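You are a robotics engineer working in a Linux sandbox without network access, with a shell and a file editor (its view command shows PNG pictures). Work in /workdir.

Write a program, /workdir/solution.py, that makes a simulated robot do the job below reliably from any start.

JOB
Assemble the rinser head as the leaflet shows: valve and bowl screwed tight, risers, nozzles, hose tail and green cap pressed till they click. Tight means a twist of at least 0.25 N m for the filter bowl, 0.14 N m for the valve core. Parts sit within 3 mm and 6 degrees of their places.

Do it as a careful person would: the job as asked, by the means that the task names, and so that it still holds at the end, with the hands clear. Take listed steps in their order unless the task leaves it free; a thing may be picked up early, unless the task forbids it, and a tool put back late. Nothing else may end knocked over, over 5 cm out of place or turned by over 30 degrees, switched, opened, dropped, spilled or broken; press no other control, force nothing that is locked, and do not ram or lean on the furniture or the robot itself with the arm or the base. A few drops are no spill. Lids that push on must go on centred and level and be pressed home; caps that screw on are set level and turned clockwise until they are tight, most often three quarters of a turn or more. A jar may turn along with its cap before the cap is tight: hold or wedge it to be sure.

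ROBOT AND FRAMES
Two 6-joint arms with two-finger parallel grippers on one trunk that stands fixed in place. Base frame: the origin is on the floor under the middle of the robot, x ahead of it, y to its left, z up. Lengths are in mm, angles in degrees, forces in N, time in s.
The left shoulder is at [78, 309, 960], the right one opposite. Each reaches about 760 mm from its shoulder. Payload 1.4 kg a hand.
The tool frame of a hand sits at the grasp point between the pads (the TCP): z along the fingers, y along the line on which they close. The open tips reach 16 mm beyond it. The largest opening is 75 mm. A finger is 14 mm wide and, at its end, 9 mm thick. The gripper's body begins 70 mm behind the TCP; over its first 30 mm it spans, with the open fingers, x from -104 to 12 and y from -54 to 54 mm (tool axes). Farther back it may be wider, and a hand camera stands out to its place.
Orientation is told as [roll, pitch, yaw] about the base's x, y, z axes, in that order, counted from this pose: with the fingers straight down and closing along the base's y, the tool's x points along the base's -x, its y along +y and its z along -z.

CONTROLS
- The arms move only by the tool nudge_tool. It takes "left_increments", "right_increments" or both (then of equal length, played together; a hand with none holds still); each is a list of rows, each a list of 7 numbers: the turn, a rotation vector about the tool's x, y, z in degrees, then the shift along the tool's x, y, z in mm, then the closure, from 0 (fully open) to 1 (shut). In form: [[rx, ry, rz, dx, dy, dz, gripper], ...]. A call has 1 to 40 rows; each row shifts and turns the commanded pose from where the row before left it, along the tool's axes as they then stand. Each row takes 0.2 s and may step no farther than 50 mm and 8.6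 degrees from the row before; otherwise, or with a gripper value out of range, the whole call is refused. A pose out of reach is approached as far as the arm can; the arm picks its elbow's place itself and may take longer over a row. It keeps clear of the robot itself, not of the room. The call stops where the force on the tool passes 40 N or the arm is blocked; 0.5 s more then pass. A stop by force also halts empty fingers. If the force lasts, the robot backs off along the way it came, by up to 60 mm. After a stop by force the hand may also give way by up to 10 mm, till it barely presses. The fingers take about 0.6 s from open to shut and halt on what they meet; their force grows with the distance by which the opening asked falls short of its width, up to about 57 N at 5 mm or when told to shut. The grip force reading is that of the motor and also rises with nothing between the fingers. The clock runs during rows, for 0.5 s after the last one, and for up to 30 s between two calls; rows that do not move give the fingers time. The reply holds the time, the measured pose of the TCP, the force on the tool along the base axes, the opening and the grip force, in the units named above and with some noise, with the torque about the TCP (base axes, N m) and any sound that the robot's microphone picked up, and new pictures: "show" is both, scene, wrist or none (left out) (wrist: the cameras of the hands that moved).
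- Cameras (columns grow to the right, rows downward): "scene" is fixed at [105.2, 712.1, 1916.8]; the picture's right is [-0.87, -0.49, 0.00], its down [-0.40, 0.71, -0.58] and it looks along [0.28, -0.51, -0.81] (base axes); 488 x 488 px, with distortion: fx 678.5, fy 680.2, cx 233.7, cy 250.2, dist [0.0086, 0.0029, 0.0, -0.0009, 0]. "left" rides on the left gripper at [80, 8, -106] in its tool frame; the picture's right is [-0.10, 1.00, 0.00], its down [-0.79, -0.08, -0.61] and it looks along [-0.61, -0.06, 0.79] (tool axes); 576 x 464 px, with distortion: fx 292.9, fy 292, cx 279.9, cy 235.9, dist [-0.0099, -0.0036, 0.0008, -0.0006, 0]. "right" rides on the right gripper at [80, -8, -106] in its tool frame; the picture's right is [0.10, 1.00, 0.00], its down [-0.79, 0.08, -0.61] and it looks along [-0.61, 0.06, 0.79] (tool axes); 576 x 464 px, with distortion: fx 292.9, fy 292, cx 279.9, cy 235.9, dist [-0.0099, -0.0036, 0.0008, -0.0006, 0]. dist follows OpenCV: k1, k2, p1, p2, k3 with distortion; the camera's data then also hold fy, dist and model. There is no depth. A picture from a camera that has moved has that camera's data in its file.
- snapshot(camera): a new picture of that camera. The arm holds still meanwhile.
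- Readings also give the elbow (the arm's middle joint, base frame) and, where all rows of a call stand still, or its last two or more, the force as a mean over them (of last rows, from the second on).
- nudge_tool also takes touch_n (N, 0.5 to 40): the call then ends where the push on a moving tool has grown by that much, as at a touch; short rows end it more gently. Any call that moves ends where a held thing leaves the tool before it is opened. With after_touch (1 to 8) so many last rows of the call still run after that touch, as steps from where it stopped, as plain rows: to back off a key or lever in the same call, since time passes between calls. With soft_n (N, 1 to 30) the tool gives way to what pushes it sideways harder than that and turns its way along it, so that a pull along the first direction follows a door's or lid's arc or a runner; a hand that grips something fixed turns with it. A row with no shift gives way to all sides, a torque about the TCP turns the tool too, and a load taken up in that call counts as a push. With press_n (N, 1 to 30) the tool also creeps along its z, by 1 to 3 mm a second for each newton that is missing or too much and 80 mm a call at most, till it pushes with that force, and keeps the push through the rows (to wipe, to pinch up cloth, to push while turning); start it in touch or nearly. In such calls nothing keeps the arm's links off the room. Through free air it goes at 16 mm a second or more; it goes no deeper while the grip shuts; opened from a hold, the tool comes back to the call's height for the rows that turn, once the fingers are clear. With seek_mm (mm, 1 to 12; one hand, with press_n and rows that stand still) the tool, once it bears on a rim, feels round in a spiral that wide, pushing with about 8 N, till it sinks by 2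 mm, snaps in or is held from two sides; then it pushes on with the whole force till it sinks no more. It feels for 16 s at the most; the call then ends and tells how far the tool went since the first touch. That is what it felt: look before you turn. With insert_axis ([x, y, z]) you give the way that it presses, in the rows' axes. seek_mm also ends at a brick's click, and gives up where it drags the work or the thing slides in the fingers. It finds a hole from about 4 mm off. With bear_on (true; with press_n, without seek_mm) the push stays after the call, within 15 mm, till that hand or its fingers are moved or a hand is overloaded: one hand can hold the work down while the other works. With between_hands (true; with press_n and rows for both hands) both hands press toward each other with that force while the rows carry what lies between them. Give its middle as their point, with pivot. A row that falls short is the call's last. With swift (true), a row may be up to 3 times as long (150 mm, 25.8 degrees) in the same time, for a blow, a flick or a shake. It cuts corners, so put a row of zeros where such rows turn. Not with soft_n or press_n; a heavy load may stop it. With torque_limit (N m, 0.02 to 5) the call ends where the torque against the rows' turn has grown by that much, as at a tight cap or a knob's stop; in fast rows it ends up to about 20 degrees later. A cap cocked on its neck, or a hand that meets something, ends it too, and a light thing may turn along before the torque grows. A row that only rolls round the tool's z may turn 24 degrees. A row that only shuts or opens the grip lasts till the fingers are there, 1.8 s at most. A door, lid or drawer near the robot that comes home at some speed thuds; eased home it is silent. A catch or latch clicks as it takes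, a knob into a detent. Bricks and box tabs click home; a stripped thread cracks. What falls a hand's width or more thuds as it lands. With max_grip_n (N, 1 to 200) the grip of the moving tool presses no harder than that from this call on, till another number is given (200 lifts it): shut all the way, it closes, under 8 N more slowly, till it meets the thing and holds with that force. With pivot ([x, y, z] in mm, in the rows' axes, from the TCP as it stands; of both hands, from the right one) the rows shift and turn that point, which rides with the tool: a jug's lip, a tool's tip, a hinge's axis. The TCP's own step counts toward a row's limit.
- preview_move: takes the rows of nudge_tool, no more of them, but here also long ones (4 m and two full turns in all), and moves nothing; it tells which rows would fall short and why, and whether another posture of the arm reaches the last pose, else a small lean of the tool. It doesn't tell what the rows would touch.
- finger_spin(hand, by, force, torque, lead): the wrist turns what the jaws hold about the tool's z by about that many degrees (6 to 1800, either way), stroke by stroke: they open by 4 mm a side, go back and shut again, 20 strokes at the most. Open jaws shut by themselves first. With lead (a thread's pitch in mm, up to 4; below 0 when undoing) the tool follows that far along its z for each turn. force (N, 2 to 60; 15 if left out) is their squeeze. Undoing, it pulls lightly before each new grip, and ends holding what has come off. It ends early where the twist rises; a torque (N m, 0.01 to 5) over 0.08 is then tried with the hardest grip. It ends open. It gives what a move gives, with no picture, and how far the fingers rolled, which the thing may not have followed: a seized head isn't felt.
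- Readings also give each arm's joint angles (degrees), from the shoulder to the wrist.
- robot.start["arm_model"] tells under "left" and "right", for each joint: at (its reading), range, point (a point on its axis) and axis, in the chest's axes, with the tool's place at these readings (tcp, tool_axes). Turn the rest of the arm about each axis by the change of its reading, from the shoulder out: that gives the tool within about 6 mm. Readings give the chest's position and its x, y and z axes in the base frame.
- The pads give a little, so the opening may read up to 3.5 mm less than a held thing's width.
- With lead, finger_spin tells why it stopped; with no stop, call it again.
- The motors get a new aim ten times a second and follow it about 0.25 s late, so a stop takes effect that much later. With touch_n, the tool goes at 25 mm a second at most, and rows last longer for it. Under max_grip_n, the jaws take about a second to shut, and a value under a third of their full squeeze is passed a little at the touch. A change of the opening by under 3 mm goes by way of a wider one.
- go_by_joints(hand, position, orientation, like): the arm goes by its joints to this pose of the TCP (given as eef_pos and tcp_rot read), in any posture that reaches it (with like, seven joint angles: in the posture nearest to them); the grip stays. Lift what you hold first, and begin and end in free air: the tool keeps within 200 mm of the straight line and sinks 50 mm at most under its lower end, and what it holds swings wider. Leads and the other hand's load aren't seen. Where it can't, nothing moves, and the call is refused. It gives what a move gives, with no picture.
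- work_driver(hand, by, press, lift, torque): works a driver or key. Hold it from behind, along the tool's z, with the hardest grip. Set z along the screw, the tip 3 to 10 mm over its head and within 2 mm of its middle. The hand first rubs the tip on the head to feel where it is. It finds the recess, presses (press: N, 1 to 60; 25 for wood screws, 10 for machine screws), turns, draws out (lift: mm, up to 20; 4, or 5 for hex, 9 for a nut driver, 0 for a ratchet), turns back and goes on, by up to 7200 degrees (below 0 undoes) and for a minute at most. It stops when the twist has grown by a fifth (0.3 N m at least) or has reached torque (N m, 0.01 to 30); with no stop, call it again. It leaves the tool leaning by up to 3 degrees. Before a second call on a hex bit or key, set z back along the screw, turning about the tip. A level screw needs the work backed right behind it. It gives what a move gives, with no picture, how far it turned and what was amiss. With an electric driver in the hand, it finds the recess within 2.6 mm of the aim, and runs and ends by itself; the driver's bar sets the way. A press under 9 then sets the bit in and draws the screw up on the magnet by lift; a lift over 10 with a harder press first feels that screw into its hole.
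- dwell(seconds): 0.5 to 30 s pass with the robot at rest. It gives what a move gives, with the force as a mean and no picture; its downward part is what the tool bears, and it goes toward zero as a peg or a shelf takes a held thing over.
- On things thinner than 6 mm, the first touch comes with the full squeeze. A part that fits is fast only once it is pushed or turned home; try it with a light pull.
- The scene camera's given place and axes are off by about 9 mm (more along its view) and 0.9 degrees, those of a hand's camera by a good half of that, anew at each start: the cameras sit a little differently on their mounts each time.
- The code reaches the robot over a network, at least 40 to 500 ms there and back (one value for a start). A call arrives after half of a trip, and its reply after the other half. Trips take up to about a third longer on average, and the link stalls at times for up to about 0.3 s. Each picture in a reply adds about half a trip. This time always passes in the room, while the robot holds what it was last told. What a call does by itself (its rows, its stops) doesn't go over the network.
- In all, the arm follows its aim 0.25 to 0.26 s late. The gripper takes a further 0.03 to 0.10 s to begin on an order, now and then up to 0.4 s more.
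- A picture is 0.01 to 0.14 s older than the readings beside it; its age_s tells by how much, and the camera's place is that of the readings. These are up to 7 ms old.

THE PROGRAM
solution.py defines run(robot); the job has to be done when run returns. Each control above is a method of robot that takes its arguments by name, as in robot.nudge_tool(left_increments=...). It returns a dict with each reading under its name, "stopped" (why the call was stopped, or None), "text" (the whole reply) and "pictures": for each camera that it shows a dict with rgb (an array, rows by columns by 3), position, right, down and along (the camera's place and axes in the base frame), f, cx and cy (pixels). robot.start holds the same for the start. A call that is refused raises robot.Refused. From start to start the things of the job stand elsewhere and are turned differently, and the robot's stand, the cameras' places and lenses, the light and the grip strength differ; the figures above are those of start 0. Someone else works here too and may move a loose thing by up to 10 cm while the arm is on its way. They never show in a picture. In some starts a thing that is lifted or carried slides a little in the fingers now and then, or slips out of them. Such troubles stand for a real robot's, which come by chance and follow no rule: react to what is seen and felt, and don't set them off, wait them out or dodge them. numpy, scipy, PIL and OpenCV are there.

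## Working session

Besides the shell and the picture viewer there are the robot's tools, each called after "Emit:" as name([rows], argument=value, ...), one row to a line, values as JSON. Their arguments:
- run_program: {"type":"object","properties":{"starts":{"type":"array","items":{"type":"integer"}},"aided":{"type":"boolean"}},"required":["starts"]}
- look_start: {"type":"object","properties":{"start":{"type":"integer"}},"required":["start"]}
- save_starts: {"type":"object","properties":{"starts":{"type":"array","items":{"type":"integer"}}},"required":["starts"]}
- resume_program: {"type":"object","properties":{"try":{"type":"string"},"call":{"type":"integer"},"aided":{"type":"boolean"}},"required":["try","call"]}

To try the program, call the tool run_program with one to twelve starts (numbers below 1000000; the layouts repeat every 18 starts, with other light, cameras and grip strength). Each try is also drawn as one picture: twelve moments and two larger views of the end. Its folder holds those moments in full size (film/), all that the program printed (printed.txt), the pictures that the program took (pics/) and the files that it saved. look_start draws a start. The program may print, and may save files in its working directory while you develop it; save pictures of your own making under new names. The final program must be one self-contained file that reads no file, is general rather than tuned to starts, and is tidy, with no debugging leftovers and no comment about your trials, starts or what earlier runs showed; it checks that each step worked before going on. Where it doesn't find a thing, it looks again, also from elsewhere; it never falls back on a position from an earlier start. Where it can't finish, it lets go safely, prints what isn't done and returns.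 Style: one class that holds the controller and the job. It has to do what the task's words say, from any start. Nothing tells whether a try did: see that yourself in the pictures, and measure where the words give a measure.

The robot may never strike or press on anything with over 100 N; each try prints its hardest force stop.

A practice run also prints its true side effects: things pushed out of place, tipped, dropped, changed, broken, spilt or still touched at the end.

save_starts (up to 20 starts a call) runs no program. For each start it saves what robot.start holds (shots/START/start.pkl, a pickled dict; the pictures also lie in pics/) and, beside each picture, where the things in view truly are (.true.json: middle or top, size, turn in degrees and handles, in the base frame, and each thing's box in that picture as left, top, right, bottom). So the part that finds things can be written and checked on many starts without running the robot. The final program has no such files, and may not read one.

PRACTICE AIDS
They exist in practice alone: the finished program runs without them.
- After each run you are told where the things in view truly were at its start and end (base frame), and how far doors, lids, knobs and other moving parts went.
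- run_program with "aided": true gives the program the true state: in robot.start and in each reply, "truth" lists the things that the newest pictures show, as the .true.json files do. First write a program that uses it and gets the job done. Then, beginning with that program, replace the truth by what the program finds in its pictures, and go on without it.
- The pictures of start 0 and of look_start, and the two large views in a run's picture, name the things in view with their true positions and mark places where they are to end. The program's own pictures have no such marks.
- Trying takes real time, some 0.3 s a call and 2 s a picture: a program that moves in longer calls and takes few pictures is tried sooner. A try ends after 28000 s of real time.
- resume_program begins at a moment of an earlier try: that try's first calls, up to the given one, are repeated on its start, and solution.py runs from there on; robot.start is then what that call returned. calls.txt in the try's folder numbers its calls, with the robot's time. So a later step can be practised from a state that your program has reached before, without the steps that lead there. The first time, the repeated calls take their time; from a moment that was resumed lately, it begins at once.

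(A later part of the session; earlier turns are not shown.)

```bash
cd /workdir; cat src/f_motion.py; sed -n 258,266p src/h_job.py; cat dev/harness.py dev/boot.py dev/exp_full.py
```

```text
    # ------------------------------------------------------------ moving

    def motors_for(self, hand, poses):
        """The motors' angles that truly put the tool at these poses."""
        q = inverse(hand, frame(-self.error[hand][6:9]) @ inv(self.fix[hand]) @ poses) - self.error[hand][:6]
        return 2 * q - bent(q, 0)

    def pose_at(self, hand, q):
        return self.fix[hand] @ true_forward(hand, bent(q, 0), self.error[hand])

    def play(self, hand, aims, **options):
        """Sends the arm's aim through these poses; returns why it stopped, if it did."""
        rows, last = [], self.aim[hand]
        for aim in aims:
            step = untwist(inv(last) @ aim)
            count = int(max(norm(step[:3]) / 48, norm(step[3:]) / 8.4)) + 1
            for between in [last @ twist(step * k / count) for k in range(1, count + 1)]:
                row = untwist(inv(last) @ between)
                rows.append(([*map(float, np.roll(row, 3)), 1 - self.gap[hand] / FULL_GAP], between))
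                last = between
        while rows:
            chunk, rows = rows[:40], rows[40:]
            self.reading = self.robot.nudge_tool(**{hand + "_increments": [row for row, _ in chunk]}, **options)
            self.aim[hand] = chunk[-1][1]
            sounds = sounds_in(self.reading["text"])
            self.clicks += sounds.count("snap") - sounds.count("pop")
            if self.reading["stopped"]:
                self.aim[hand] = self.tool_reading(hand)
                self.posture[hand] = self.anchor[hand] = self.joints(hand)
            self.check_hold(hand)
            if self.reading["stopped"]:
                return self.reading["stopped"]
        return None

    def check_hold(self, hand):
        part = self.held[hand]
        if part and self.reading[hand + "_finger_gap"] < 0.4 * part.width:
            self.held[hand] = None
            if part.seat is None:
                part.pose, part.lost = self.rested(part.kind, self.tool(hand) @ part.in_hand), True
            raise Setback(f"the {part.kind} slipped out of the fingers")

    def follow(self, hand, path, loads=0.0, **options):
        """Moves the joints along a path of angles, each one aimed ahead by what friction and loads hold it back."""
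        aims = []
        for q, load in zip(np.add(path, self.bias[hand]), loads * np.ones(np.shape(path))):
            moves = np.abs(q - self.anchor[hand]) > 0.1
            self.sense[hand] = np.where(moves, np.sign(q - self.anchor[hand]), self.sense[hand])
            self.anchor[hand] = np.where(moves, q, self.anchor[hand])
            aims.append(q + load + self.sense[hand] * (JOINT_LAG + BACKLASH))
        self.posture[hand] = path[-1]
        return self.drive(hand, aims + aims[-1:], **options)

    def drive(self, hand, aims, **options):
        """Sends the arm's aim through these joint angles, which are kept clear of the joints' ends."""
        return self.play(hand, [forward(hand, q) for q in np.clip(aims, JOINT_LOW + 1, JOINT_HIGH - 1)], **options)

    def restate_aim(self, hand):
        """Tells the robot the arm's aim outright: stops and rows that fall short put the count of rows off."""
        aim = self.aim[hand]
        angles = Rotation.from_matrix(aim[:3, :3] @ FINGERS_DOWN).as_euler("xyz", degrees=True)
        try:
            self.reading = self.robot.go_by_joints(hand=hand, position=aim[:3, 3].tolist(), orientation=angles.tolist(),
                                                   like=list(self.reading[hand + "_joint angles"]))
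        except self.robot.Refused:
            pass

    def steering(self, hand, point, q):
        """Joint angles per mm that shift a point of the tool by elbow and wrist, which stick least."""
        slopes = slopes_of(lambda change: apply(forward(hand, q + change), point), 6)[1] * [0, 0, 1, 1, 1, 0]
        return slopes.T @ inv(slopes @ slopes.T + 0.1 * np.eye(3))

    def steered(self, hand, goal, point, offset):
        """Joint angles that put a point of the tool off its place in a pose, if possible with the shoulder as there."""
        q, target = self.raised(hand, goal, 0), apply(goal, point) + offset
        start = q = np.where(np.abs(q - self.posture[hand]) < [0.4, 0.7, 0, 0, 0, 0], self.posture[hand], q)
        for _ in range(4):
            q = q + self.steering(hand, point, q) @ (target - apply(self.pose_at(hand, q), point))
        if joint_margin(q) > 0.5 and np.abs(q - start).max() < 3 + 0.35 * norm(offset):
            return q
        return self.raised(hand, frame(offset) @ goal, 0)

    def learn(self, hand, point, meant, share=0.8):
        """Makes up from now on for a share of what a point of the tool has missed its place by.

        The shoulder is left where it has stuck, and leant downward into its friction so that it stays there.
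        """
        miss = meant - apply(self.tool(hand), point)
        if norm(miss) > 25 or norm(miss) > 10 and norm(self.reading[hand + "_ft_force"]) > 8:
            raise Setback(f"the {hand} hand met something")
        bias = np.clip(self.bias[hand] + share * self.steering(hand, point, self.posture[hand]) @ miss, -3.5, 3.5)
        bias[:2] = (self.joints(hand) + USUAL_BIAS - self.posture[hand])[:2]
        self.bias[hand], self.sense[hand][:2] = bias, (0, 0.5)
        self.anchor[hand] = np.r_[(self.posture[hand] + bias)[:2], self.anchor[hand][2:]]
        return miss

    def approach(self, hand, goal, way, heights, point=None):
        """Comes toward a pose along a way through free air, in steps that each make up for the last one's miss."""
        if point is None:
            point = self.held[hand].in_hand[:3, 3] if self.held[hand] else np.zeros(3)
        for height in heights:
            q = self.steered(hand, goal, point, way * height)
            if self.follow(hand, self.sweep(hand, [self.posture[hand], q], 7)):
                raise Setback(f"the {hand} hand met something")
            miss = self.learn(hand, point, apply(goal, point) + way * height, 0.7)
        return miss

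    def arrive(self, hand, goal, near):
        """Takes the tool the last bit to a pose, till it is about that near along and across its fingers."""
        misses = []
        for count in range(7):
            misses.append(self.approach(hand, goal, Z, (0,)))
            if norm(misses[-1] @ goal[:3, :3] * [0.8, 0.5, 1]) < near + 0.15 * count:
                return
            if count > 1 and min(miss @ unit(misses[-1]) for miss in misses[-3:]) > 3.5:
                break
        if norm(misses[-1]) > 4.5:
            raise Setback(f"the {hand} hand's fingers met something")

    def lower(self, hand, point, most):
        """Lowers a point of the tool in small steps, till it rests on something or has been sent that far."""
        levels, clicks = [apply(self.tool(hand), point)[2]], self.clicks
        for _ in range(int(most / 2)):
            stop = self.follow(hand, [self.posture[hand] - 2 * self.steering(hand, point, self.posture[hand])[:, 2]])
            levels.append(apply(self.tool(hand), point)[2])
            if stop or self.clicks != clicks or len(levels) > 2 and levels[-3] - levels[-1] < 1.8:
                break

    def load(self, hand, point, force, q):
        """How far to aim the joints ahead of their angles to push with a force at a point of the tool."""
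        return force @ slopes_of(lambda change: apply(forward(hand, q + change), point), 6)[1] / STIFFNESS

    def push(self, hand, point, forces, rows=3, slant=np.zeros(3)):
        """Takes the downward push at a point of the tool from one force to another, slanted by so much."""
        q = self.motors_for(hand, self.tool(hand))
        self.posture[hand], self.anchor[hand], self.bias[hand] = q, q + USUAL_BIAS, USUAL_BIAS
        self.sense[hand] = np.zeros(6)
        loads = np.outer(np.linspace(*forces, rows + 1)[1:], self.load(hand, point, slant - Z, q))
        return self.drive(hand, q + USUAL_BIAS + loads)

    def sweep(self, hand, stations, step):
        """Joint angles through some postures, the tool moving by about so many mm a row."""
        path = []
        for start, goal in zip(stations, stations[1:]):
            poses = [forward(hand, start + (goal - start) * share) for share in np.linspace(0, 1, 7)]
            ways = [untwist(inv(a) @ b) for a, b in zip(poses, poses[1:])]
            count = int(6 * max(max(norm(way[:3]), 5.5 * norm(way[3:])) for way in ways) / step) + 1
            path += [start + (goal - start) * k / count for k in range(1, count + 1)]

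    def travel(self, hand, goal):
        """Takes the tool to a pose by the lowest way that clears everything, with the other arm parked."""
        other = HANDS[1 - HANDS.index(hand)]
        if goal is not PARK[hand] and norm(self.tool(other)[:3, 3] - PARK[other][:3, 3]) > 60:
            self.travel(other, PARK[other])
        self.fix[hand], self.bias[hand] = np.eye(4), USUAL_BIAS
        part, start = self.held[hand], self.tool(hand)
        points, needs = hand_at(max(self.reading[hand + "_finger_gap"], self.gap[hand]) + 10), HAND[:, 3]
        if part:
            points = np.vstack([points, apply(part.in_hand, CORNERS[part.kind][::4])])
            needs = np.r_[needs, np.zeros(len(points) - len(needs))]
        relief, ways = self.relief([part]), []
        ends = min(12, room_on(relief, np.array([start, goal]), points, needs).min() - 1)
        for level in (0, *range(830, 1011, 30)):
            stations = [self.raised(hand, start, max(level - start[2, 3], 0)), self.raised(hand, goal, max(level - goal[2, 3], 0))]
            path = self.sweep(hand, [self.posture[hand], *stations, self.raised(hand, goal, 0)], 28 if part else 42)
            room = room_on(relief, np.array([self.pose_at(hand, q) for q in self.sweep(hand, stations, 15)]), points, needs)
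            ways.append((min(room.min(), 14 if level else ends), path))
            if room.min() >= (14 if level else max(ends, 5)):
                ways = ways[-1:]
                break
        stop = self.follow(hand, max(ways, key=lambda way: way[0])[1])
        if stop:
            raise Setback(f"the {hand} arm was stopped on its way ({stop})")
        self.restate_aim(hand)

    def raised(self, hand, pose, by):
        """Joint angles for a pose raised by so much, and drawn toward the shoulder if it has to be."""
        inward = unit((SHOULDER[hand] - pose[:3, 3]) * [1, 1, 0])
        for back in (0, 10, 25, 50):
            q = self.motors_for(hand, frame(Z * by + inward * back) @ pose)
            if joint_margin(q) > -3:
                return q
        return np.clip(q, JOINT_LOW, JOINT_HIGH) if np.isfinite(q).all() else self.joints(hand)

    def set_gap(self, hand, gap):
        self.gap[hand] = float(np.clip(gap, 0, FULL_GAP))
        self.play(hand, [self.aim[hand]] * 2)

    def still_view(self, hand):
        """A view from a hand's camera, taken once the arm has come to rest."""
        for _ in range(3):
            before = self.tool_reading(hand)
            self.play(hand, [self.aim[hand]], show="wrist")
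            if norm(untwist(inv(before) @ self.tool_reading(hand))) < 1.5:
                break
        return self.raw_view(hand)

    def picture(self, hand):
        return self.develop(self.still_view(hand))

    def survey(self):
        """Looks over the bench with both hands, and learns their calibration from it."""
        views = []
        for hand in HANDS:
            self.travel(hand, PARK[hand])
        for hand in HANDS:
            for x, y, z, azimuth, lean in SURVEY:
                self.travel(hand, tool_pose((x, -y * SIDE[hand], z), -azimuth * SIDE[hand], lean))
                views.append(self.still_view(hand))
        for hand in HANDS:
            self.know_camera([view for view in views if view.hand == hand])
        self.calibrate([self.develop(view) for view in views])
        return views


        The joints all come from the same side each time, so friction holds them back by the same amount.
        """
        foot = self.held[hand].in_hand[:3, 3]
        level = self.steered(hand, goal, foot, 0 * Z)
        steering = self.steering(hand, foot, level)
        top, bottom = (level + height * steering[:, 2] for height in heights)
        aside = np.eye(6)[4] * np.copysign(1.0, steering[4, 2])
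        rise = heights[0] - (apply(self.pose_at(hand, self.posture[hand]), foot) - apply(goal, foot))[2]
exec(open('/workdir/dev/boot.py').read())
import builtins,traceback,copy
_log=open('log.txt','a')
def log(*a): builtins.print(*a,file=_log,flush=True)
STD=('eef_pos','tcp_rot','ft_force','mean force','wrist_torque','finger_gap','finger_force','joint angles','elbow','joints allow','chest ','time_s','stops so far')
class Proxy:
    def __init__(s,robot): s.r=robot; s.start=robot.start; s.Refused=robot.Refused; s.n=0; s.J=None; s.truth={}; s.note(robot.start); s.last=robot.start; s.verbose=1
    def note(s,r):
        for t in r.get('truth') or []: pass
        if r.get('truth'): s.seen=r['truth']
    def __getattr__(s,name):
        f=getattr(s.r,name)
        def call(**k):
            r=f(**k); s.n+=1; s.note(r)
            h=k.get('hand') or ('left' if 'left_increments' in k else 'right')
            if name=='preview_move': log(f'[{s.n}] preview',r['text']); return r
            s.last=r; fn=sys._getframe(1); chain=[]
            while fn and len(chain)<4:
                if fn.f_code.co_name not in('play','follow','call','run','<module>'): chain.append(fn.f_code.co_name)
                fn=fn.f_back
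            ex=[l for l in r['text'].split('\n') if l.strip() and not any(x in l[:25] for x in STD) and not l.startswith('truth')]
            opts={a:b for a,b in k.items() if not a.endswith('increments') and a not in('hand','show')}
            rows=len(k.get(h+'_increments',[]))
            if s.verbose or (r['stopped'] and 'torque' not in r['stopped']) or any('heard' in e for e in ex): log(f"[{s.n}] {r['time_s']} {'<'.join(chain[:2])} {h[0]}{rows} {opts or ''} F={r[h+'_ft_force']} g={r[h+'_finger_gap']}/{r[h+'_finger_force']}",*([e[:300] for e in ex] or [r['stopped'] or '']))
            return r
        return call
def keyof(r): return np.r_[r['time_s'],r['left_eef_pos'],r['right_eef_pos']]
def slim(o,seen):
    "drops big arrays from views"
    if isinstance(o,Record) and hasattr(o,'rgb') and id(o) not in seen:
        seen[id(o)]=(o,{k:o.__dict__.pop(k) for k in('colours','bench','clear','edges') if k in o.__dict__})
def checkpoint(J,name,**extra):
    seen={}
    for v in [s.view for s in J.sightings]+list(extra.get('views',[]))+list(getattr(J,'views',[])): slim(v,seen)
    d={k:v for k,v in J.__dict__.items() if k not in('robot','reading')}
    f=f'/workdir/cache/ck/{os.path.basename(os.getcwd())}_{J.robot.n}_{os.getpid()}'
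    pickle.dump((d,extra,J.robot.n),open(f+'.pkl','wb')); np.save(f+'.npy',keyof(J.reading))
    for o,kept in seen.values(): o.__dict__.update(kept)
    log(f'CHECKPOINT {name} call {J.robot.n}')
def restore(J):
    if J.reading['time_s']==0: return None
    fs=sorted(glob.glob('/workdir/cache/ck/*.npy'),key=lambda f:(norm(np.load(f)-keyof(J.reading)).round(1),-os.path.getmtime(f)))
    d,extra,n=pickle.load(open(fs[0][:-4]+'.pkl','rb')); log('RESTORED',fs[0],norm(np.load(fs[0])-keyof(J.reading)))
    J.__dict__.update(d); J.robot.n=n
    for v in getattr(J,'views',[]): e=v.eye; J.develop(v); v.eye=e; v.bench=over_bench(v,J.inland)
    return extra
def truth_pose(t):
    k=KIND[t['name']]
    if t['tilt']<1: return upright(t)
    return frame(t['centre'])@turn(Z*t['yaw'])@turn(Y*t['tilt'])@shift(z=-HEIGHT[k]/2)
_shots=[0]
def save_view(J,v,things=(),label='',z=1.5,box=None):
    _shots[0]+=1; name=f'{J.robot.n:04d}_{label}'.replace(' ','_')
    os.makedirs('my',exist_ok=True)
    cv2.imwrite(f'my/{name}.jpg',overlay(v,things,z,box,1.2,name)[...,::-1])
    d={k:x for k,x in v.__dict__.items() if k not in('colours','bench','clear','rgb','edges')}
    pickle.dump((d,cv2.imencode('.png',v.rgb)[1],list(things),J.mount(v.hand),J.cloth[v.hand],J.robot.last.get('truth')),open(f'my/{name}.pkl','wb'))
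exec(open('/workdir/dev/exp.py').read())
def run(robot):
    t0=time.process_time()
    try: experiment(Proxy(robot))
    except Exception: log(traceback.format_exc()); print('EXC')
    import resource; log('cpu',round(time.process_time()-t0),'rss',resource.getrusage(0).ru_maxrss//1024)
import sys,os; sys.path.insert(0,'/workdir/dev')
import pickle,time,glob
def assemble(): return ''.join(open(f).read() for f in sorted(glob.glob('/workdir/src/[a-z]_*.py')))
_src=assemble(); _fn=f'/tmp/rinser_{os.getpid()}.py'; open(_fn,'w').write(_src); exec(compile(_src,_fn,'exec'))
cv2.setNumThreads(1)
import vw
np.set_printoptions(precision=2,suppress=True,linewidth=200)
KIND={'rinser manifold':'manifold','bowl seal':'seal','filter cartridge':'cartridge','spray bar':'bar','filter bowl':'bowl','hose tail':'tail','valve core':'core','valve cap':'cap','riser pipe':'riser','spray nozzle':'nozzle','rinser parts board':'board'}
def runname(s): return f'00{6 if s<9 else 7}_start{s}'
def load(s):
    P=vw.pics(runname(s)); J=RinserAssembly(Record(start=P[0][3])); V=[]; T={}
    for i,c,p,r in P:
        if 'cmd' in r: J.aim={h:frame(*r['cmd'][h]) for h in HANDS}
        if c!='scene': J.reading=r; v=J.raw_view(c); v.tag=r.get('tag'); V.append(v)
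        for t in r.get('truth',[]):
            if t['name'] in KIND and not any(k[0]==KIND[t['name']] and norm(np.subtract(k[1],t['centre']))<8 for k in T): T[KIND[t['name']],tuple(t['centre'])]=t
    return J,V,[dict(t,kind=k[0]) for k,t in T.items()]
def overlay(v,things,z=2,box=None,gain=1,label=None):
    im=cv2.resize(np.clip(v.rgb*float(gain),0,255).astype(np.uint8),None,fx=z,fy=z,interpolation=cv2.INTER_CUBIC)
    for kind,pose in things:
        pts=outline(SHAPES[kind],(inv(pose)@v.eye)[:3,3])[0]
        for u in pixels_of(v,apply(pose,pts)):
            if np.abs(u).max()<2000: cv2.circle(im,tuple(np.round((u+.5)*z-.5).astype(int)),1 if z>1.5 else 0,(255,0,255),-1)
    if box is not None:
        c,w=box; u=np.round((pixels_of(v,c)+.5)*z).astype(int); im=cv2.getRectSubPix(im,(int(w*z),int(w*z)),(float(u[0]),float(u[1])))
    im=np.ascontiguousarray(im[::-1,::-1])
    if label is not None: cv2.putText(im,str(label),(3,12),0,0.45,(80,255,80),1)
    return im
def pmap(f,items):
    import multiprocessing as mp
    with mp.get_context('fork').Pool(2) as p: return p.map(f,items,1)
def upright(t): return planar(*t['centre'][:2],t['foot_top_z'][0],t['yaw'])
def tcache(s): return pickle.load(open(f'/workdir/cache/t{s}.pkl','rb'))
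PAINT=dict(cloth=(60,45,60),wood=(150,120,80),grey=(110,120,130),blue=(40,100,255),brass=(255,120,0),steel=(255,0,255),black=(0,0,0),white=(255,255,255),yellow=(255,255,0),red=(255,0,0),glass=(0,200,200),green=(0,220,0),brown=(70,30,0),navy=(0,0,120))
def painted(v): return np.clip(np.tensordot(v.colours/255,np.array([PAINT[n] for n in COLOUR],float),(0,0))*(.4+.6*v.clear[...,None]),0,255).astype(np.uint8)[::-1,::-1]
def load_shot(f,colours=False):
    d,png,things,mount,cloth,truth=pickle.load(open(f,'rb')); v=Record(**d); v.rgb=cv2.imdecode(png,1); v.clear=clear_of_gripper(v,mount); v.mount=mount; v.truth=truth
    if colours: v.colours=colour_shares(v.rgb,cloth); v.bench=over_bench(v,None); v.edges=edge_field(v.rgb)
    return v,things
def experiment(robot):
    J=begin(robot)
    order=list(range(13)) if START not in (3,13) else list(range(7,13))
    try:
        for i in order:
            step=LEAFLET[i]
            if any(p.step is step and (step.manner!='screw' or p.tight) for p in J.fitted()): continue
            J.carry_out(step); mark(J,f'step {i}')
            if i==6: break
    except Setback as e: log('GAVE UP',e)
    except Abort: log('ABORT'); return
    J.finish(); log('END clicks',J.clicks,'t',J.reading['time_s'])
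```

```bash
cd /workdir; cat src/a_geometry.py src/c_grasps.py src/g_plan.py
```

```text
import itertools
import re
from types import SimpleNamespace as Record

import cv2
import numpy as np
from scipy.optimize import least_squares
from scipy.spatial.transform import Rotation

# ---------------------------------------------------------------- frames (4 x 4, mm and degrees)

X, Y, Z = np.eye(3)
HANDS = ("left", "right")
FINGERS_DOWN = np.diag([-1.0, 1.0, -1.0])
inv = np.linalg.inv
norm = np.linalg.norm


def unit(v):
    v = np.asarray(v, float)
    return v / np.maximum(norm(v, axis=-1, keepdims=True), 1e-9)


def frame(place=(0, 0, 0), axes=np.eye(3)):
    pose = np.eye(4)
    pose[:3, :3], pose[:3, 3] = axes, place
    return pose


def turn(vector):
    return frame(axes=cv2.Rodrigues(np.radians(np.array(vector, float)))[0])


def shift(x=0.0, y=0.0, z=0.0):
    return frame((x, y, z))


def twist(step):
    """The frame shifted by step[:3] and turned by the rotation vector step[3:]."""
    return frame(step[:3]) @ turn(step[3:])


def untwist(pose):
    return np.r_[pose[:3, 3], Rotation.from_matrix(pose[:3, :3]).as_rotvec(degrees=True)]


def planar(x, y, z, yaw):
    return shift(x, y, z) @ turn(Z * yaw)


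def apply(pose, points):
    return np.asarray(points, float) @ pose[:3, :3].T + pose[:3, 3]


def heading(v):
    return np.degrees(np.arctan2(v[1], v[0]))


def angle_between(a, b):
    return np.degrees(np.arccos(np.clip(unit(a) @ unit(b), -1, 1)))


def ring(count):
    a = np.arange(count) * 2 * np.pi / count
    return np.c_[np.cos(a), np.sin(a), np.zeros(count)]


# ---------------------------------------------------------------- the arms

SIDE = {"left": -1, "right": 1}
SHOULDER = {hand: np.array([60.0, -300.0 * SIDE[hand], 960.0]) for hand in HANDS}
UPPER_ARM, FOREARM, ELBOW_STEP, WRIST_LINK, SHOULDER_STEP = 264.0, 245.0, 60.0, 74.0, 20.0
WRIST_TO_TCP = np.array([44.4, 0.0, 166.2])
JOINT_LOW = np.array([-148.0, -88, 30, -88, 2, -118])
JOINT_HIGH = np.array([173.0, 118, 175, 88, 178, 118])
JOINT_LAG = np.array([0.25, 0.75, 0.55, 0.37, 0.43, 0.4])  # how far friction keeps a joint from its aim
BACKLASH = np.array([0.16, 0.06, 0.02, 0.01, 0.03, 0.05])
USUAL_BIAS = np.array([0, -0.2, 0, 0, 0, 0])
STIFFNESS = np.array([80, 80, 80, 10, 10, 10]) * 1000 * np.radians(1) ** 2  # N mm of work per square degree
JOINT_PLAY = np.array([0.1, 0.1, 0.05, 0.1, 0.18, 0.1])  # what is left unknown of a joint's angle


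def forward(hand, q):
    side = SIDE[hand]
    pitch = np.radians(np.cumsum(q[1:4]))
    sin, cos = np.sin(pitch), np.cos(pitch)
    out = SHOULDER_STEP + UPPER_ARM * sin[0] + FOREARM * sin[1] - ELBOW_STEP * cos[1] + WRIST_LINK * sin[2]
    up = UPPER_ARM * cos[0] + FOREARM * cos[1] + ELBOW_STEP * sin[1] + WRIST_LINK * cos[2]
    wrist = planar(*SHOULDER[hand], side * q[0]) @ shift(out, 0, up) @ turn(Y * sum(q[1:4]))
    return wrist @ turn(X * side * (q[4] - 90)) @ turn(Z * side * q[5]) @ frame(WRIST_TO_TCP)


def inverse(hand, pose):
    """Joint angles for one pose or a stack of poses; NaN where out of reach."""
    side, axes = SIDE[hand], pose[..., :3, :3]
    wrist = pose[..., :3, 3] - SHOULDER[hand] - axes @ WRIST_TO_TCP
    swing = np.arctan2(wrist[..., 1], wrist[..., 0])
    sin, cos = np.sin(swing)[..., None], np.cos(swing)[..., None]
    ahead = cos * axes[..., 0, :] + sin * axes[..., 1, :]
    aside = cos * axes[..., 1, :] - sin * axes[..., 0, :]
    pitch = np.arctan2(ahead[..., 2], axes[..., 2, 2]) % (2 * np.pi)
    out = np.hypot(wrist[..., 0], wrist[..., 1]) - SHOULDER_STEP - WRIST_LINK * np.sin(pitch)
    up = wrist[..., 2] - WRIST_LINK * np.cos(pitch)
    lower = np.hypot(FOREARM, ELBOW_STEP)
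    stretch = (out ** 2 + up ** 2 - UPPER_ARM ** 2 - lower ** 2) / (2 * UPPER_ARM * lower)
    bend = np.arccos(np.where(np.abs(stretch) <= 1, stretch, np.nan))
    shoulder = np.arctan2(out, up) - np.arctan2(lower * np.sin(bend), UPPER_ARM + lower * np.cos(bend))
    elbow = bend + np.arctan2(ELBOW_STEP, FOREARM)
    yaw = np.pi / 2 - side * np.arcsin(np.clip(aside[..., 2], -1, 1))
    roll = side * np.arctan2(aside[..., 0], aside[..., 1])
    return np.degrees(np.stack([side * swing, shoulder, elbow, pitch - shoulder - elbow, yaw, roll], -1))


def joint_margin(q):
    return np.nan_to_num(np.minimum(q - JOINT_LOW, JOINT_HIGH - q).min(-1), nan=-99.0)


def tool_pose(place, azimuth, lean=0.0, roll=0.0):
    """The fingers point down, their tips leaning toward the azimuth; the camera is behind them at roll 0."""
    return planar(*place, azimuth) @ turn(-Y * lean) @ frame(axes=FINGERS_DOWN) @ turn(Z * roll)


def slopes_of(function, count, step=0.01):
    """The value of a vector function at zero, and its derivatives there."""
    value = function(np.zeros(count))
    return value, np.stack([function(step * way) - value for way in np.eye(count)], 1) / step


def bent(q, lag):
    """The links' angles for the motors' angles q, which trail their aim by lag: sag under gravity, and backlash."""
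    r, sag = np.radians(q), np.zeros(np.shape(q))
    sag[..., 1], sag[..., 2] = 0.59 * np.sin(r[..., 1]) - 0.49, 0.44
    sag[..., 3] = 0.92 * np.sin(r[..., 1:4].sum(-1)) - 0.14 * np.cos(r[..., 5]) - 0.27
    sag[..., 4] = 0.61 * np.cos(r[..., 4]) + 0.17 * np.sin(r[..., 5])
    return q + sag - BACKLASH * np.tanh(2 * np.nan_to_num(lag) / JOINT_LAG)


def true_forward(hand, q, error):
    """The tool's pose for an arm whose error holds six joint offsets and a shift of its base."""
    return frame(error[6:9]) @ forward(hand, q + error[:6])


def error_prior(hand):
    """Information on an arm's error: it turns the tool by degrees, but shifts it by little."""
    q = inverse(hand, tool_pose(SHOULDER[hand] + [320, 0, -40], 0))
    slopes = slopes_of(lambda error: true_forward(hand, q, error)[:3, 3], 9)[1]
    return slopes.T @ slopes / 2.0 ** 2 + np.diag(np.array([0.7, 0.35, 0.25, 2.8, 2.5, 2.5, 14, 4, 1.2]) ** -2)


# ---------------------------------------------------------------- the hand's shape, and the ways to hold a part

FULL_GAP = 75.0
LEAST_SPARE = 4.0  # between an open finger and the part
PARK = {hand: tool_pose((270, -470 * SIDE[hand], 1000), 0) for hand in HANDS}


def box_points(low, high, step):
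    """Points over the faces of a box."""
    spans = [np.linspace(a, b, int(np.ceil((b - a) / step)) + 1) for a, b in zip(low, high)]
    points = np.stack(np.meshgrid(*spans), -1).reshape(-1, 3)
    return points[((points == low) | (points == high)).any(1)]


def hand_points():
    """Points on the shut hand in the tool's frame: x, y, z, the room that each needs, and its finger's side."""
    rows = []
    for z in (16, 9, 1, -8, -18, -30, -43, -57):
        back, thick = np.interp(-z, [-16, 0, 33, 70], [-6, -16, -46, -78]), np.interp(-z, [-16, 14, 52], [6, 10, 22])
        rows += [(x, side * y, z, np.interp(-z, [-16, 0, 30], [0, 1, 4]), side)
                 for x in np.linspace(back, 7, int((7 - back) / 11) + 2) for y in (0, thick) for side in (1, -1)]
    body = np.vstack([box_points((-104, -56, -100), (12, 56, -70), 15), box_points((66, -20, -124), (94, 20, -92), 16),
                      box_points((12, -12, -150), (70, 12, -110), 24), box_points((-90, -46, -215), (2, 46, -125), 46)])
    return np.vstack([rows, np.c_[body, np.tile([6, 0], (len(body), 1))]])


HAND = hand_points()


def hand_at(gap):
    return HAND[:, :3] + HAND[:, 4:] * Y * gap / 2


# Where a part is pinched: height on its axis, width there, and how much less good than the best place that is.
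PINCHES = {"riser": ((46, 16, 0), (32, 16, 1)), "nozzle": ((13.5, 18, 0),), "cartridge": ((45, 30, 0), (30, 30, 1)),
           "bowl": ((46, 48, 0), (32, 48, 1)), "core": ((23, 25, 0),), "cap": ((14, 34, 0),),
           "tail": ((21, 20, 0), (36, 12, 2)), "seal": ((2, 48, 0),)}


def grasps_of(kind):
    """The ways to hold a part: the tool's pose in the part's frame, the width, a cost, and if it can be fitted so."""
    grasps, body = [], HAND[HAND[:, 2] < -60, :3]

    def add(pose, width, cost, fits, depths):
        for depth in depths:
            tool = pose @ shift(z=-depth)
            if distance_to(SHAPES[kind], apply(tool, body)).min() > 8:
                grasps.append(Record(pose=tool, width=width, fits=fits, cost=cost + 0.08 * depth + 3 * (depth > 13)))

    if kind == "bar":
        for along, lean in itertools.product(range(-75, 76, 25), range(-30, 51, 10)):
            add(tool_pose((along, 0, 15), 0, lean), 26, abs(along) / 30 + (lean / 35) ** 2, along == 0, (3, 8, 12))
        return grasps
    depths = {"seal": (11, 14), "nozzle": (4, 8, 11, 12.5)}.get(kind, (3, 7, 11))
    for (height, width, cost), lean in itertools.product(PINCHES[kind], np.arange(-180, 180, 7.5)):
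        steep = min(abs(lean), 180 - abs(lean)) if kind == "seal" else 0
        add(tool_pose((0, 0, height), 0, lean), width, cost + (steep / 20) ** 2, True, depths)
    if kind not in ("seal", "cap"):
        add(shift(z=HEIGHT[kind] / 2) @ turn(X * 90), HEIGHT[kind], 3, False, (3, 7, 11))
    return grasps


GRASPS = {kind: grasps_of(kind) for kind in PARTS}


def any_pinches(part):
    """Ways to take a part from above just as it lies, good only for moving it."""
    grasps, middle = [], middle_of(part)
    for azimuth, lean, depth in itertools.product(range(0, 360, 15), range(-30, 46, 15), (7, 11)):
        tool = inv(part.pose) @ tool_pose(middle, azimuth, lean)
        across = apply(inv(tool), CORNERS[part.kind])[:, 1]
        if np.ptp(across) < FULL_GAP - 10:
            grasps.append(Record(pose=tool @ shift(0, (across.min() + across.max()) / 2, -depth), width=np.ptp(across),
                                 fits=False, cost=np.ptp(across) / 5 + 0.08 * depth))
    return grasps


def centred(in_hand, grasp):
    """A part's pose in the tool's frame, once the shutting fingers have centred it and turned it square to them."""
    miss = untwist(in_hand @ grasp.pose)
    return twist(miss * [1, 0, 1, 0, 1, 0]) @ inv(grasp.pose)


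def spins_of(kind, pose):
    """The part's pose, turned about its own axis in every way that looks the same."""
    if kind == "bar":
        return np.array([pose, pose @ turn(Z * 180)])
    level = np.degrees(np.arctan2(pose[2, 1], pose[2, 0])) if abs(pose[2, 2]) < 0.99 else -heading(pose[:, 0])
    return np.array([pose @ turn(Z * (level + spin)) for spin in range(0, 360, 10)])


def turns_of(kind, pose):
    """The part's pose, turned about the vertical as far as it keeps to the same patch of floor."""
    middle = apply(pose, Z * HEIGHT[kind] / 2)
    yaws = range(0, 360, 15 if kind != "bar" and abs(pose[2, 2]) > 0.9 else 180)
    return np.array([frame(middle) @ turn(Z * yaw) @ frame(-middle) @ pose for yaw in yaws])


def seat(kind, at, foot, mouth, manner, slack=0.0, twist_needed=0.0):
    """Where a part goes on the manifold: the heights over the deck of its foot there, and of what it enters.

    The fingers may let go of it by the slack short of that. A push beyond the risers would lever the bar off them, so
    it is braced: slanted toward the bar's middle.
    """
    brace = -0.2 * np.sign(at[0]) * (kind == "nozzle" and abs(at[0]) > abs(RISER_PORTS[0][0]))
    return Record(kind=kind, place=np.array([*at, DECK + foot]), mouth=DECK + mouth, manner=manner, slack=slack,
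                  brace=brace, twist_needed=twist_needed)


LEAFLET = (*(seat("riser", port, -12.6, 1.8, "click") for port in RISER_PORTS),
           seat("bar", (0, 46), 35.4, 47.4, "rest"),
           *(seat("nozzle", (x, 46), 53.6, 61.4, "click") for x in sorted(BAR_HOLES, key=abs, reverse=True)),
           seat("seal", NECK, 0, 11, "rest", 5),
           seat("cartridge", NECK, -0.6, 14.4, "rest"),
           seat("bowl", NECK, 7.4, 11, "screw", twist_needed=0.25),
           seat("core", VALVE_BOSS, -4.6, 6.3, "screw", twist_needed=0.14),
           seat("cap", VALVE_BOSS, 21.9, 31.4, "click"),
           seat("tail", HOSE_PORT, -11.6, 1.8, "click"))
THREAD_DEPTH, THREAD_TURN = 4.0, 1150  # about how far the screwed parts sink, and over how many degrees
STROKE_STEP, SCREW_PUSH = 4, 14
STIFF_FITS = ("nozzle", "cap")  # these have to be pushed from their mouths on
POKE_GAP = {"riser": 8.0, "tail": 4.0}  # the fingertips press on a tube's wall, not into its bore


def likely_misses(ahead, count=12):
    """Offsets at which to try a seat in turn, each the likeliest one left; sight errs most in the way ahead."""
    span = np.arange(-7, 7.1, 0.5)
    spots = np.stack(np.meshgrid(span, span, 0.0), -1).reshape(-1, 3)
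    along = spots @ unit(ahead * [1, 1, 0])
    belief = (1 + along ** 2 / 9 + (norm(spots, axis=1) ** 2 - along ** 2) / 5) ** -3
    catches = 0.9 / (1 + (norm(spots[:, None] - spots, axis=-1) / 1.4) ** 5)
    for _ in range(count):
        best = (catches @ belief).argmax()
        belief *= 1 - catches[best]
        yield spots[best]


# Where the left hand's camera looks from at first (x, y, z, azimuth, lean); the right one mirrors it.
SURVEY = ((330, 430, 1000, 0, 0), (500, 440, 990, 10, 22), (440, 430, 960, -80, -10), (430, 230, 960, -75, -5),
          (500, 170, 990, -20, 25), (340, 150, 1000, -15, 0), (430, 150, 960, 65, 0))

RELIEF_CORNER, RELIEF_CELL, RELIEF_RINGS = np.array([100.0, -700.0]), 2.0, (0, 4, 8, 16)


def heights_on(relief, points):
    """Heights under points, each the greatest within one of the rings; far below where nothing is known."""
    return sample(relief, (points[..., :2] - RELIEF_CORNER) / RELIEF_CELL, cv2.INTER_NEAREST)


def room_on(relief, poses, points, needs):
    """For each pose, by how much points that ride with it clear the relief, beyond what they need."""
    placed = points.astype(np.float32) @ np.swapaxes(poses[:, :3, :3], 1, 2).astype(np.float32) + poses[:, None, :3, 3]
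    over = placed[..., 2:] - heights_on(relief, placed)
    return (np.maximum(over, np.float32([-99, 1.5, 5, 10])).min(-1) - needs).min(-1)


def sounds_in(text):
    return [sound.strip() for line in re.findall(r"heard: (.*)", text) for sound in line.split(",")]


class Setback(Exception):
    """A step went otherwise than meant; the job looks again and tries anew."""


class Missing(Setback):
    """A thing was looked for all over and not found."""


    # ------------------------------------------------------------ planning

    def relief(self, but=()):
        """A height map of the bench with its things and the leaflet's stand, widened by each ring."""
        xs = RELIEF_CORNER[0] + RELIEF_CELL * np.arange(380)
        heights = np.tile(np.clip(TABLE + 2 * (xs - BENCH[1, 0]), TABLE, 1010), (700, 1)).astype(np.float32)
        solids = []
        for thing in self.things(but):
            for solid in (s for s in SHAPES[thing.kind] if s.half[2] > 0):
                points = apply(thing.pose, hull_of(solid))
                solids.append((points[:, 2].max(), (points[:, :2] - RELIEF_CORNER) / RELIEF_CELL))
        for top, cells in sorted(solids, key=lambda solid: solid[0]):
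            cv2.fillConvexPoly(heights, cv2.convexHull(np.round(16 * cells).astype(np.int32)), float(top), shift=4)
        sizes = [2 * int(ring_size / RELIEF_CELL) + 1 for ring_size in RELIEF_RINGS]
        return np.dstack([cv2.dilate(heights, cv2.getStructuringElement(cv2.MORPH_ELLIPSE, (n, n))) for n in sizes])

    def hold_costs(self, hand, grasps, poses, relief, fitting=False, leeway=0.0):
        """For each grasp and each pose of a part, how awkward that is for the hand, and the tool's pose."""
        tools = poses @ np.array([grasp.pose for grasp in grasps])[:, None]
        q = self.motors_for(hand, tools)
        margin = np.minimum(joint_margin(q), joint_margin(self.motors_for(hand, shift(z=30) @ tools)) + 3)
        lean = np.degrees(np.arccos(np.clip(-tools[..., 2, 2], -1, 1)))
        tip = np.degrees(np.arcsin(np.clip(np.abs(tools[..., 2, 1]), 0, 1)))
        cost = (lean / 32) ** 2 + (tip / 12) ** 2 + (np.maximum(18 - margin, 0) / 9) ** 2 + (q[..., 5] / 120) ** 2
        cost += (np.maximum(tools[..., 2, 0], 0) / 0.4) ** 2 + (np.maximum(40 - q[..., 3], 0) / 14) ** 2 * (1 + fitting)
        cost += fitting * ((lean / 14) ** 2 + (lean / 19) ** 4 + (tip / 2) ** 2)
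        cost[(margin < 2 - leeway) | (lean > 85) | (tip > 35)] = np.inf
        if fitting:
            cost[[not grasp.fits for grasp in grasps]] = np.inf
        widths, aloft = np.array([grasp.width for grasp in grasps]), HAND[:, 2] < -5
        for width in np.unique(widths):
            for spare in (LEAST_SPARE, 0, 2 * LEAST_SPARE):
                mine, points = np.isfinite(cost) & (widths == width)[:, None], hand_at(min(width + 2 * spare, FULL_GAP))
                if mine.any() and spare == LEAST_SPARE:
                    room = room_on(relief, tools[mine], points, HAND[:, 3])
                    cost[mine] += np.where(room < -0.5 - leeway, np.inf, (np.maximum(4 - room, 0) / 2.5) ** 2)
                elif mine.any() and spare:
                    room = room_on(relief, tools[mine], points[aloft], HAND[aloft, 3])
                    cost[mine] += (np.clip(10 - room, 0, 12) / 6) ** 2
                elif mine.any():
                    cost[mine] += np.where(room_on(relief, tools[mine], points[~aloft], 0) < -0.5 - leeway, np.inf, 0)
        return cost, tools

    def holds(self, hand, grasps, poses, relief, fitting=False):
        """For each grasp of a part that may have any of these poses, the least cost and the tool's pose for it."""
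        cost, tools = self.hold_costs(hand, grasps, poses, relief, fitting)
        best = np.arange(len(cost)), cost.argmin(1)
        return cost[best], tools[best]

    def free_places(self, kind, stance, relief, away_from=None):
        """Poses in which a part could be put down so tilted, within both hands' reach where possible."""
        stance, lying = frame(axes=stance[:3, :3]), stance[2, 2] < 0.9
        grid = np.stack(np.meshgrid(np.arange(350, 600, 8.0), np.arange(-220, 221, 8.0), TABLE), -1).reshape(-1, 3)
        grid[:, 2] = self.floor_under(grid)
        far = np.max([norm((grid - SHOULDER[hand])[:, :2], axis=1) for hand in HANDS], 0)
        if away_from is not None:
            far += 4 * np.maximum(170 - norm((grid - away_from)[:, :2], axis=1), 0)
        places = []
        if kind == "seal" and "board" in self.landmarks:
            places = [self.rested(kind, self.landmarks["board"].pose @ shift(x, -78)) for x in (-110, -60, 60, 110)]
            places = [pose for pose in places if heights_on(relief, apply(pose, CORNERS[kind]))[:, 2].max() < pose[2, 3] + 1]
        for yaw in range(0, 180, 30) if kind == "bar" else range(0, 360, 45) if lying else (0,):
            axes = turn(Z * yaw) @ stance @ shift(z=-HEIGHT[kind] / 2)
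            cover = apply(axes, CORNERS[kind][::3])
            if kind == "bar":
                feet = apply(axes, CORNERS[kind][::3] * [0.4, 1, 1])
            else:
                feet = np.vstack([cover, cover + 7 * unit(cover * [1, 1, 0])])
            flat = np.abs(heights_on(relief, grid[:, None] + feet)[..., 0] - grid[:, 2:]).max(1) < 1
            above = heights_on(relief, grid[:, None] + cover) - grid[:, 2, None, None]
            crowd = heights_on(relief, grid[:, None] + (RADIUS[kind] + 22) * ring(12))[..., -1] - grid[:, 2:]
            inland = inland_at(self.inland, grid[:, None] + cover).min(1)
            cost = far + 3 * np.clip(crowd, 0, 40).mean(1) + 3 * np.maximum(110 - inland, 0)
            cost[(grid[:, 2] > TABLE + 15) & (kind != "bar")] = np.inf
            cost[~flat | (above[..., 2].max(1) > 1) | (inland < (25 if kind == "bar" else 60))] = np.inf
            for _ in range(1 if lying else 2 if kind == "bar" else 3):
                if np.isfinite(cost.min()):
                    spot = grid[cost.argmin()]
                    places.append(self.rested(kind, frame(spot) @ axes))
                    cost[norm(grid - spot, axis=1) < 60] = np.inf
        return places

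    def seat_poses(self, step, manifold):
        """The poses in which a part may be let go of at its seat; a far bar has to come a little askew."""
        pose = manifold @ frame(step.place + Z * step.slack)
        tips = (0, -2, 2, -4, 4, -6, 6) if step.kind == "bar" else (0,)
        return np.concatenate([spins_of(step.kind, pose @ turn(X * tip)) for tip in tips])

    def stop_at(self, grasps, poses, relief, fitting=False):
        """A place in a chain of moves, with each hand's holds there."""
        return Record(pose=poses[0], fitting=fitting, rest=np.inf, move=None,
                      holds={hand: self.holds(hand, grasps, poses, relief, fitting) for hand in HANDS})

    def link(self, part, grasps, start, goals):
        """Gives a stop the move to one of the goals that leaves the least cost to the end."""
        own = np.array([grasp.cost for grasp in grasps])
        for goal, hand in itertools.product(goals, HANDS):
            cost = own + start.holds[hand][0] + goal.holds[hand][0] + goal.rest + 6
            best = cost.argmin()
            if goal is not start and cost[best] < start.rest:
                start.rest, start.move = cost[best], Record(
                    part=part, hand=hand, grasp=grasps[best], pick=start.holds[hand][1][best], cost=cost[best],
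                    place=goal.holds[hand][1][best] @ inv(grasps[best].pose), final=goal.fitting)

    def move_toward(self, part, step, without=()):
        """The first move of the best chain of moves that takes a part to its seat by way of free places, or None."""
        relief, grasps = self.relief([part, *without]), GRASPS[part.kind]
        tips = range(-28, 29, 7) if part.kind == "bar" else (0,)  # the fingers roll a bar square to them as they shut
        rolled = [part.pose @ shift(z=15) @ turn(X * tip) @ shift(z=-15) for tip in tips]
        source = self.stop_at(grasps, np.concatenate([spins_of(part.kind, pose) for pose in rolled]), relief)
        if np.isinf([source.holds[hand][0] for hand in HANDS]).all():
            return None
        stops = [self.stop_at(grasps, self.seat_poses(step, self.landmarks["manifold"].pose), relief, True)]
        stops[0].rest = 0
        for lying, enough in ((None, 13), (False, 30), (True, np.inf)):
            if lying is not None and not (lying and part.kind in ("bar", "seal")):
                stops += [self.stop_at(grasps, spins_of(part.kind, pose), relief)
                          for pose in self.free_places(part.kind, turn(Y * 90 * lying), relief)]
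            for start in [*stops[1:], *stops[1:], source]:
                self.link(part, grasps, start, stops)
            if source.rest < enough:
                break
        return source.move

    def move_aside(self, part, away_from):
        """The best move that takes a part, just as it lies, to a free place far enough from a point, or None."""
        relief, grasps = self.relief([part]), any_pinches(part)
        stops = [self.stop_at(grasps, turns_of(part.kind, pose), relief)
                 for pose in self.free_places(part.kind, part.pose, relief, away_from)]
        for stop in stops:
            stop.rest = 0
        source = self.stop_at(grasps, part.pose[None], relief)
        self.link(part, grasps, source, stops)
        return source.move

    def next_move(self, step):
        """What to move next for a step of the leaflet: one of its parts, or else what is in the way of one."""
        mine = [part for part in self.loose() if part.kind == step.kind]
        mine.sort(key=lambda part: norm(middle_of(part)[:2] - SHOULDER["right"][:2]) + 300 * (part.pose[2, 2] < 0.9))
        for part in mine:
            move = self.move_toward(part, step)
            if move:
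                return move
        for part in mine:
            near = sorted(self.loose(), key=lambda other: norm(middle_of(other) - middle_of(part)))[1:5]
            for group in [*([other] for other in near), near[:2], near]:
                if self.move_toward(part, step, group):
                    moves = (self.move_aside(other, middle_of(part)) for other in group)
                    move = next(filter(None, moves), None)
                    if move:
                        return move
            move = self.move_aside(part, middle_of(part))
            if move:
                return move
        raise Setback(f"no grasp reaches the {step.kind}")
```

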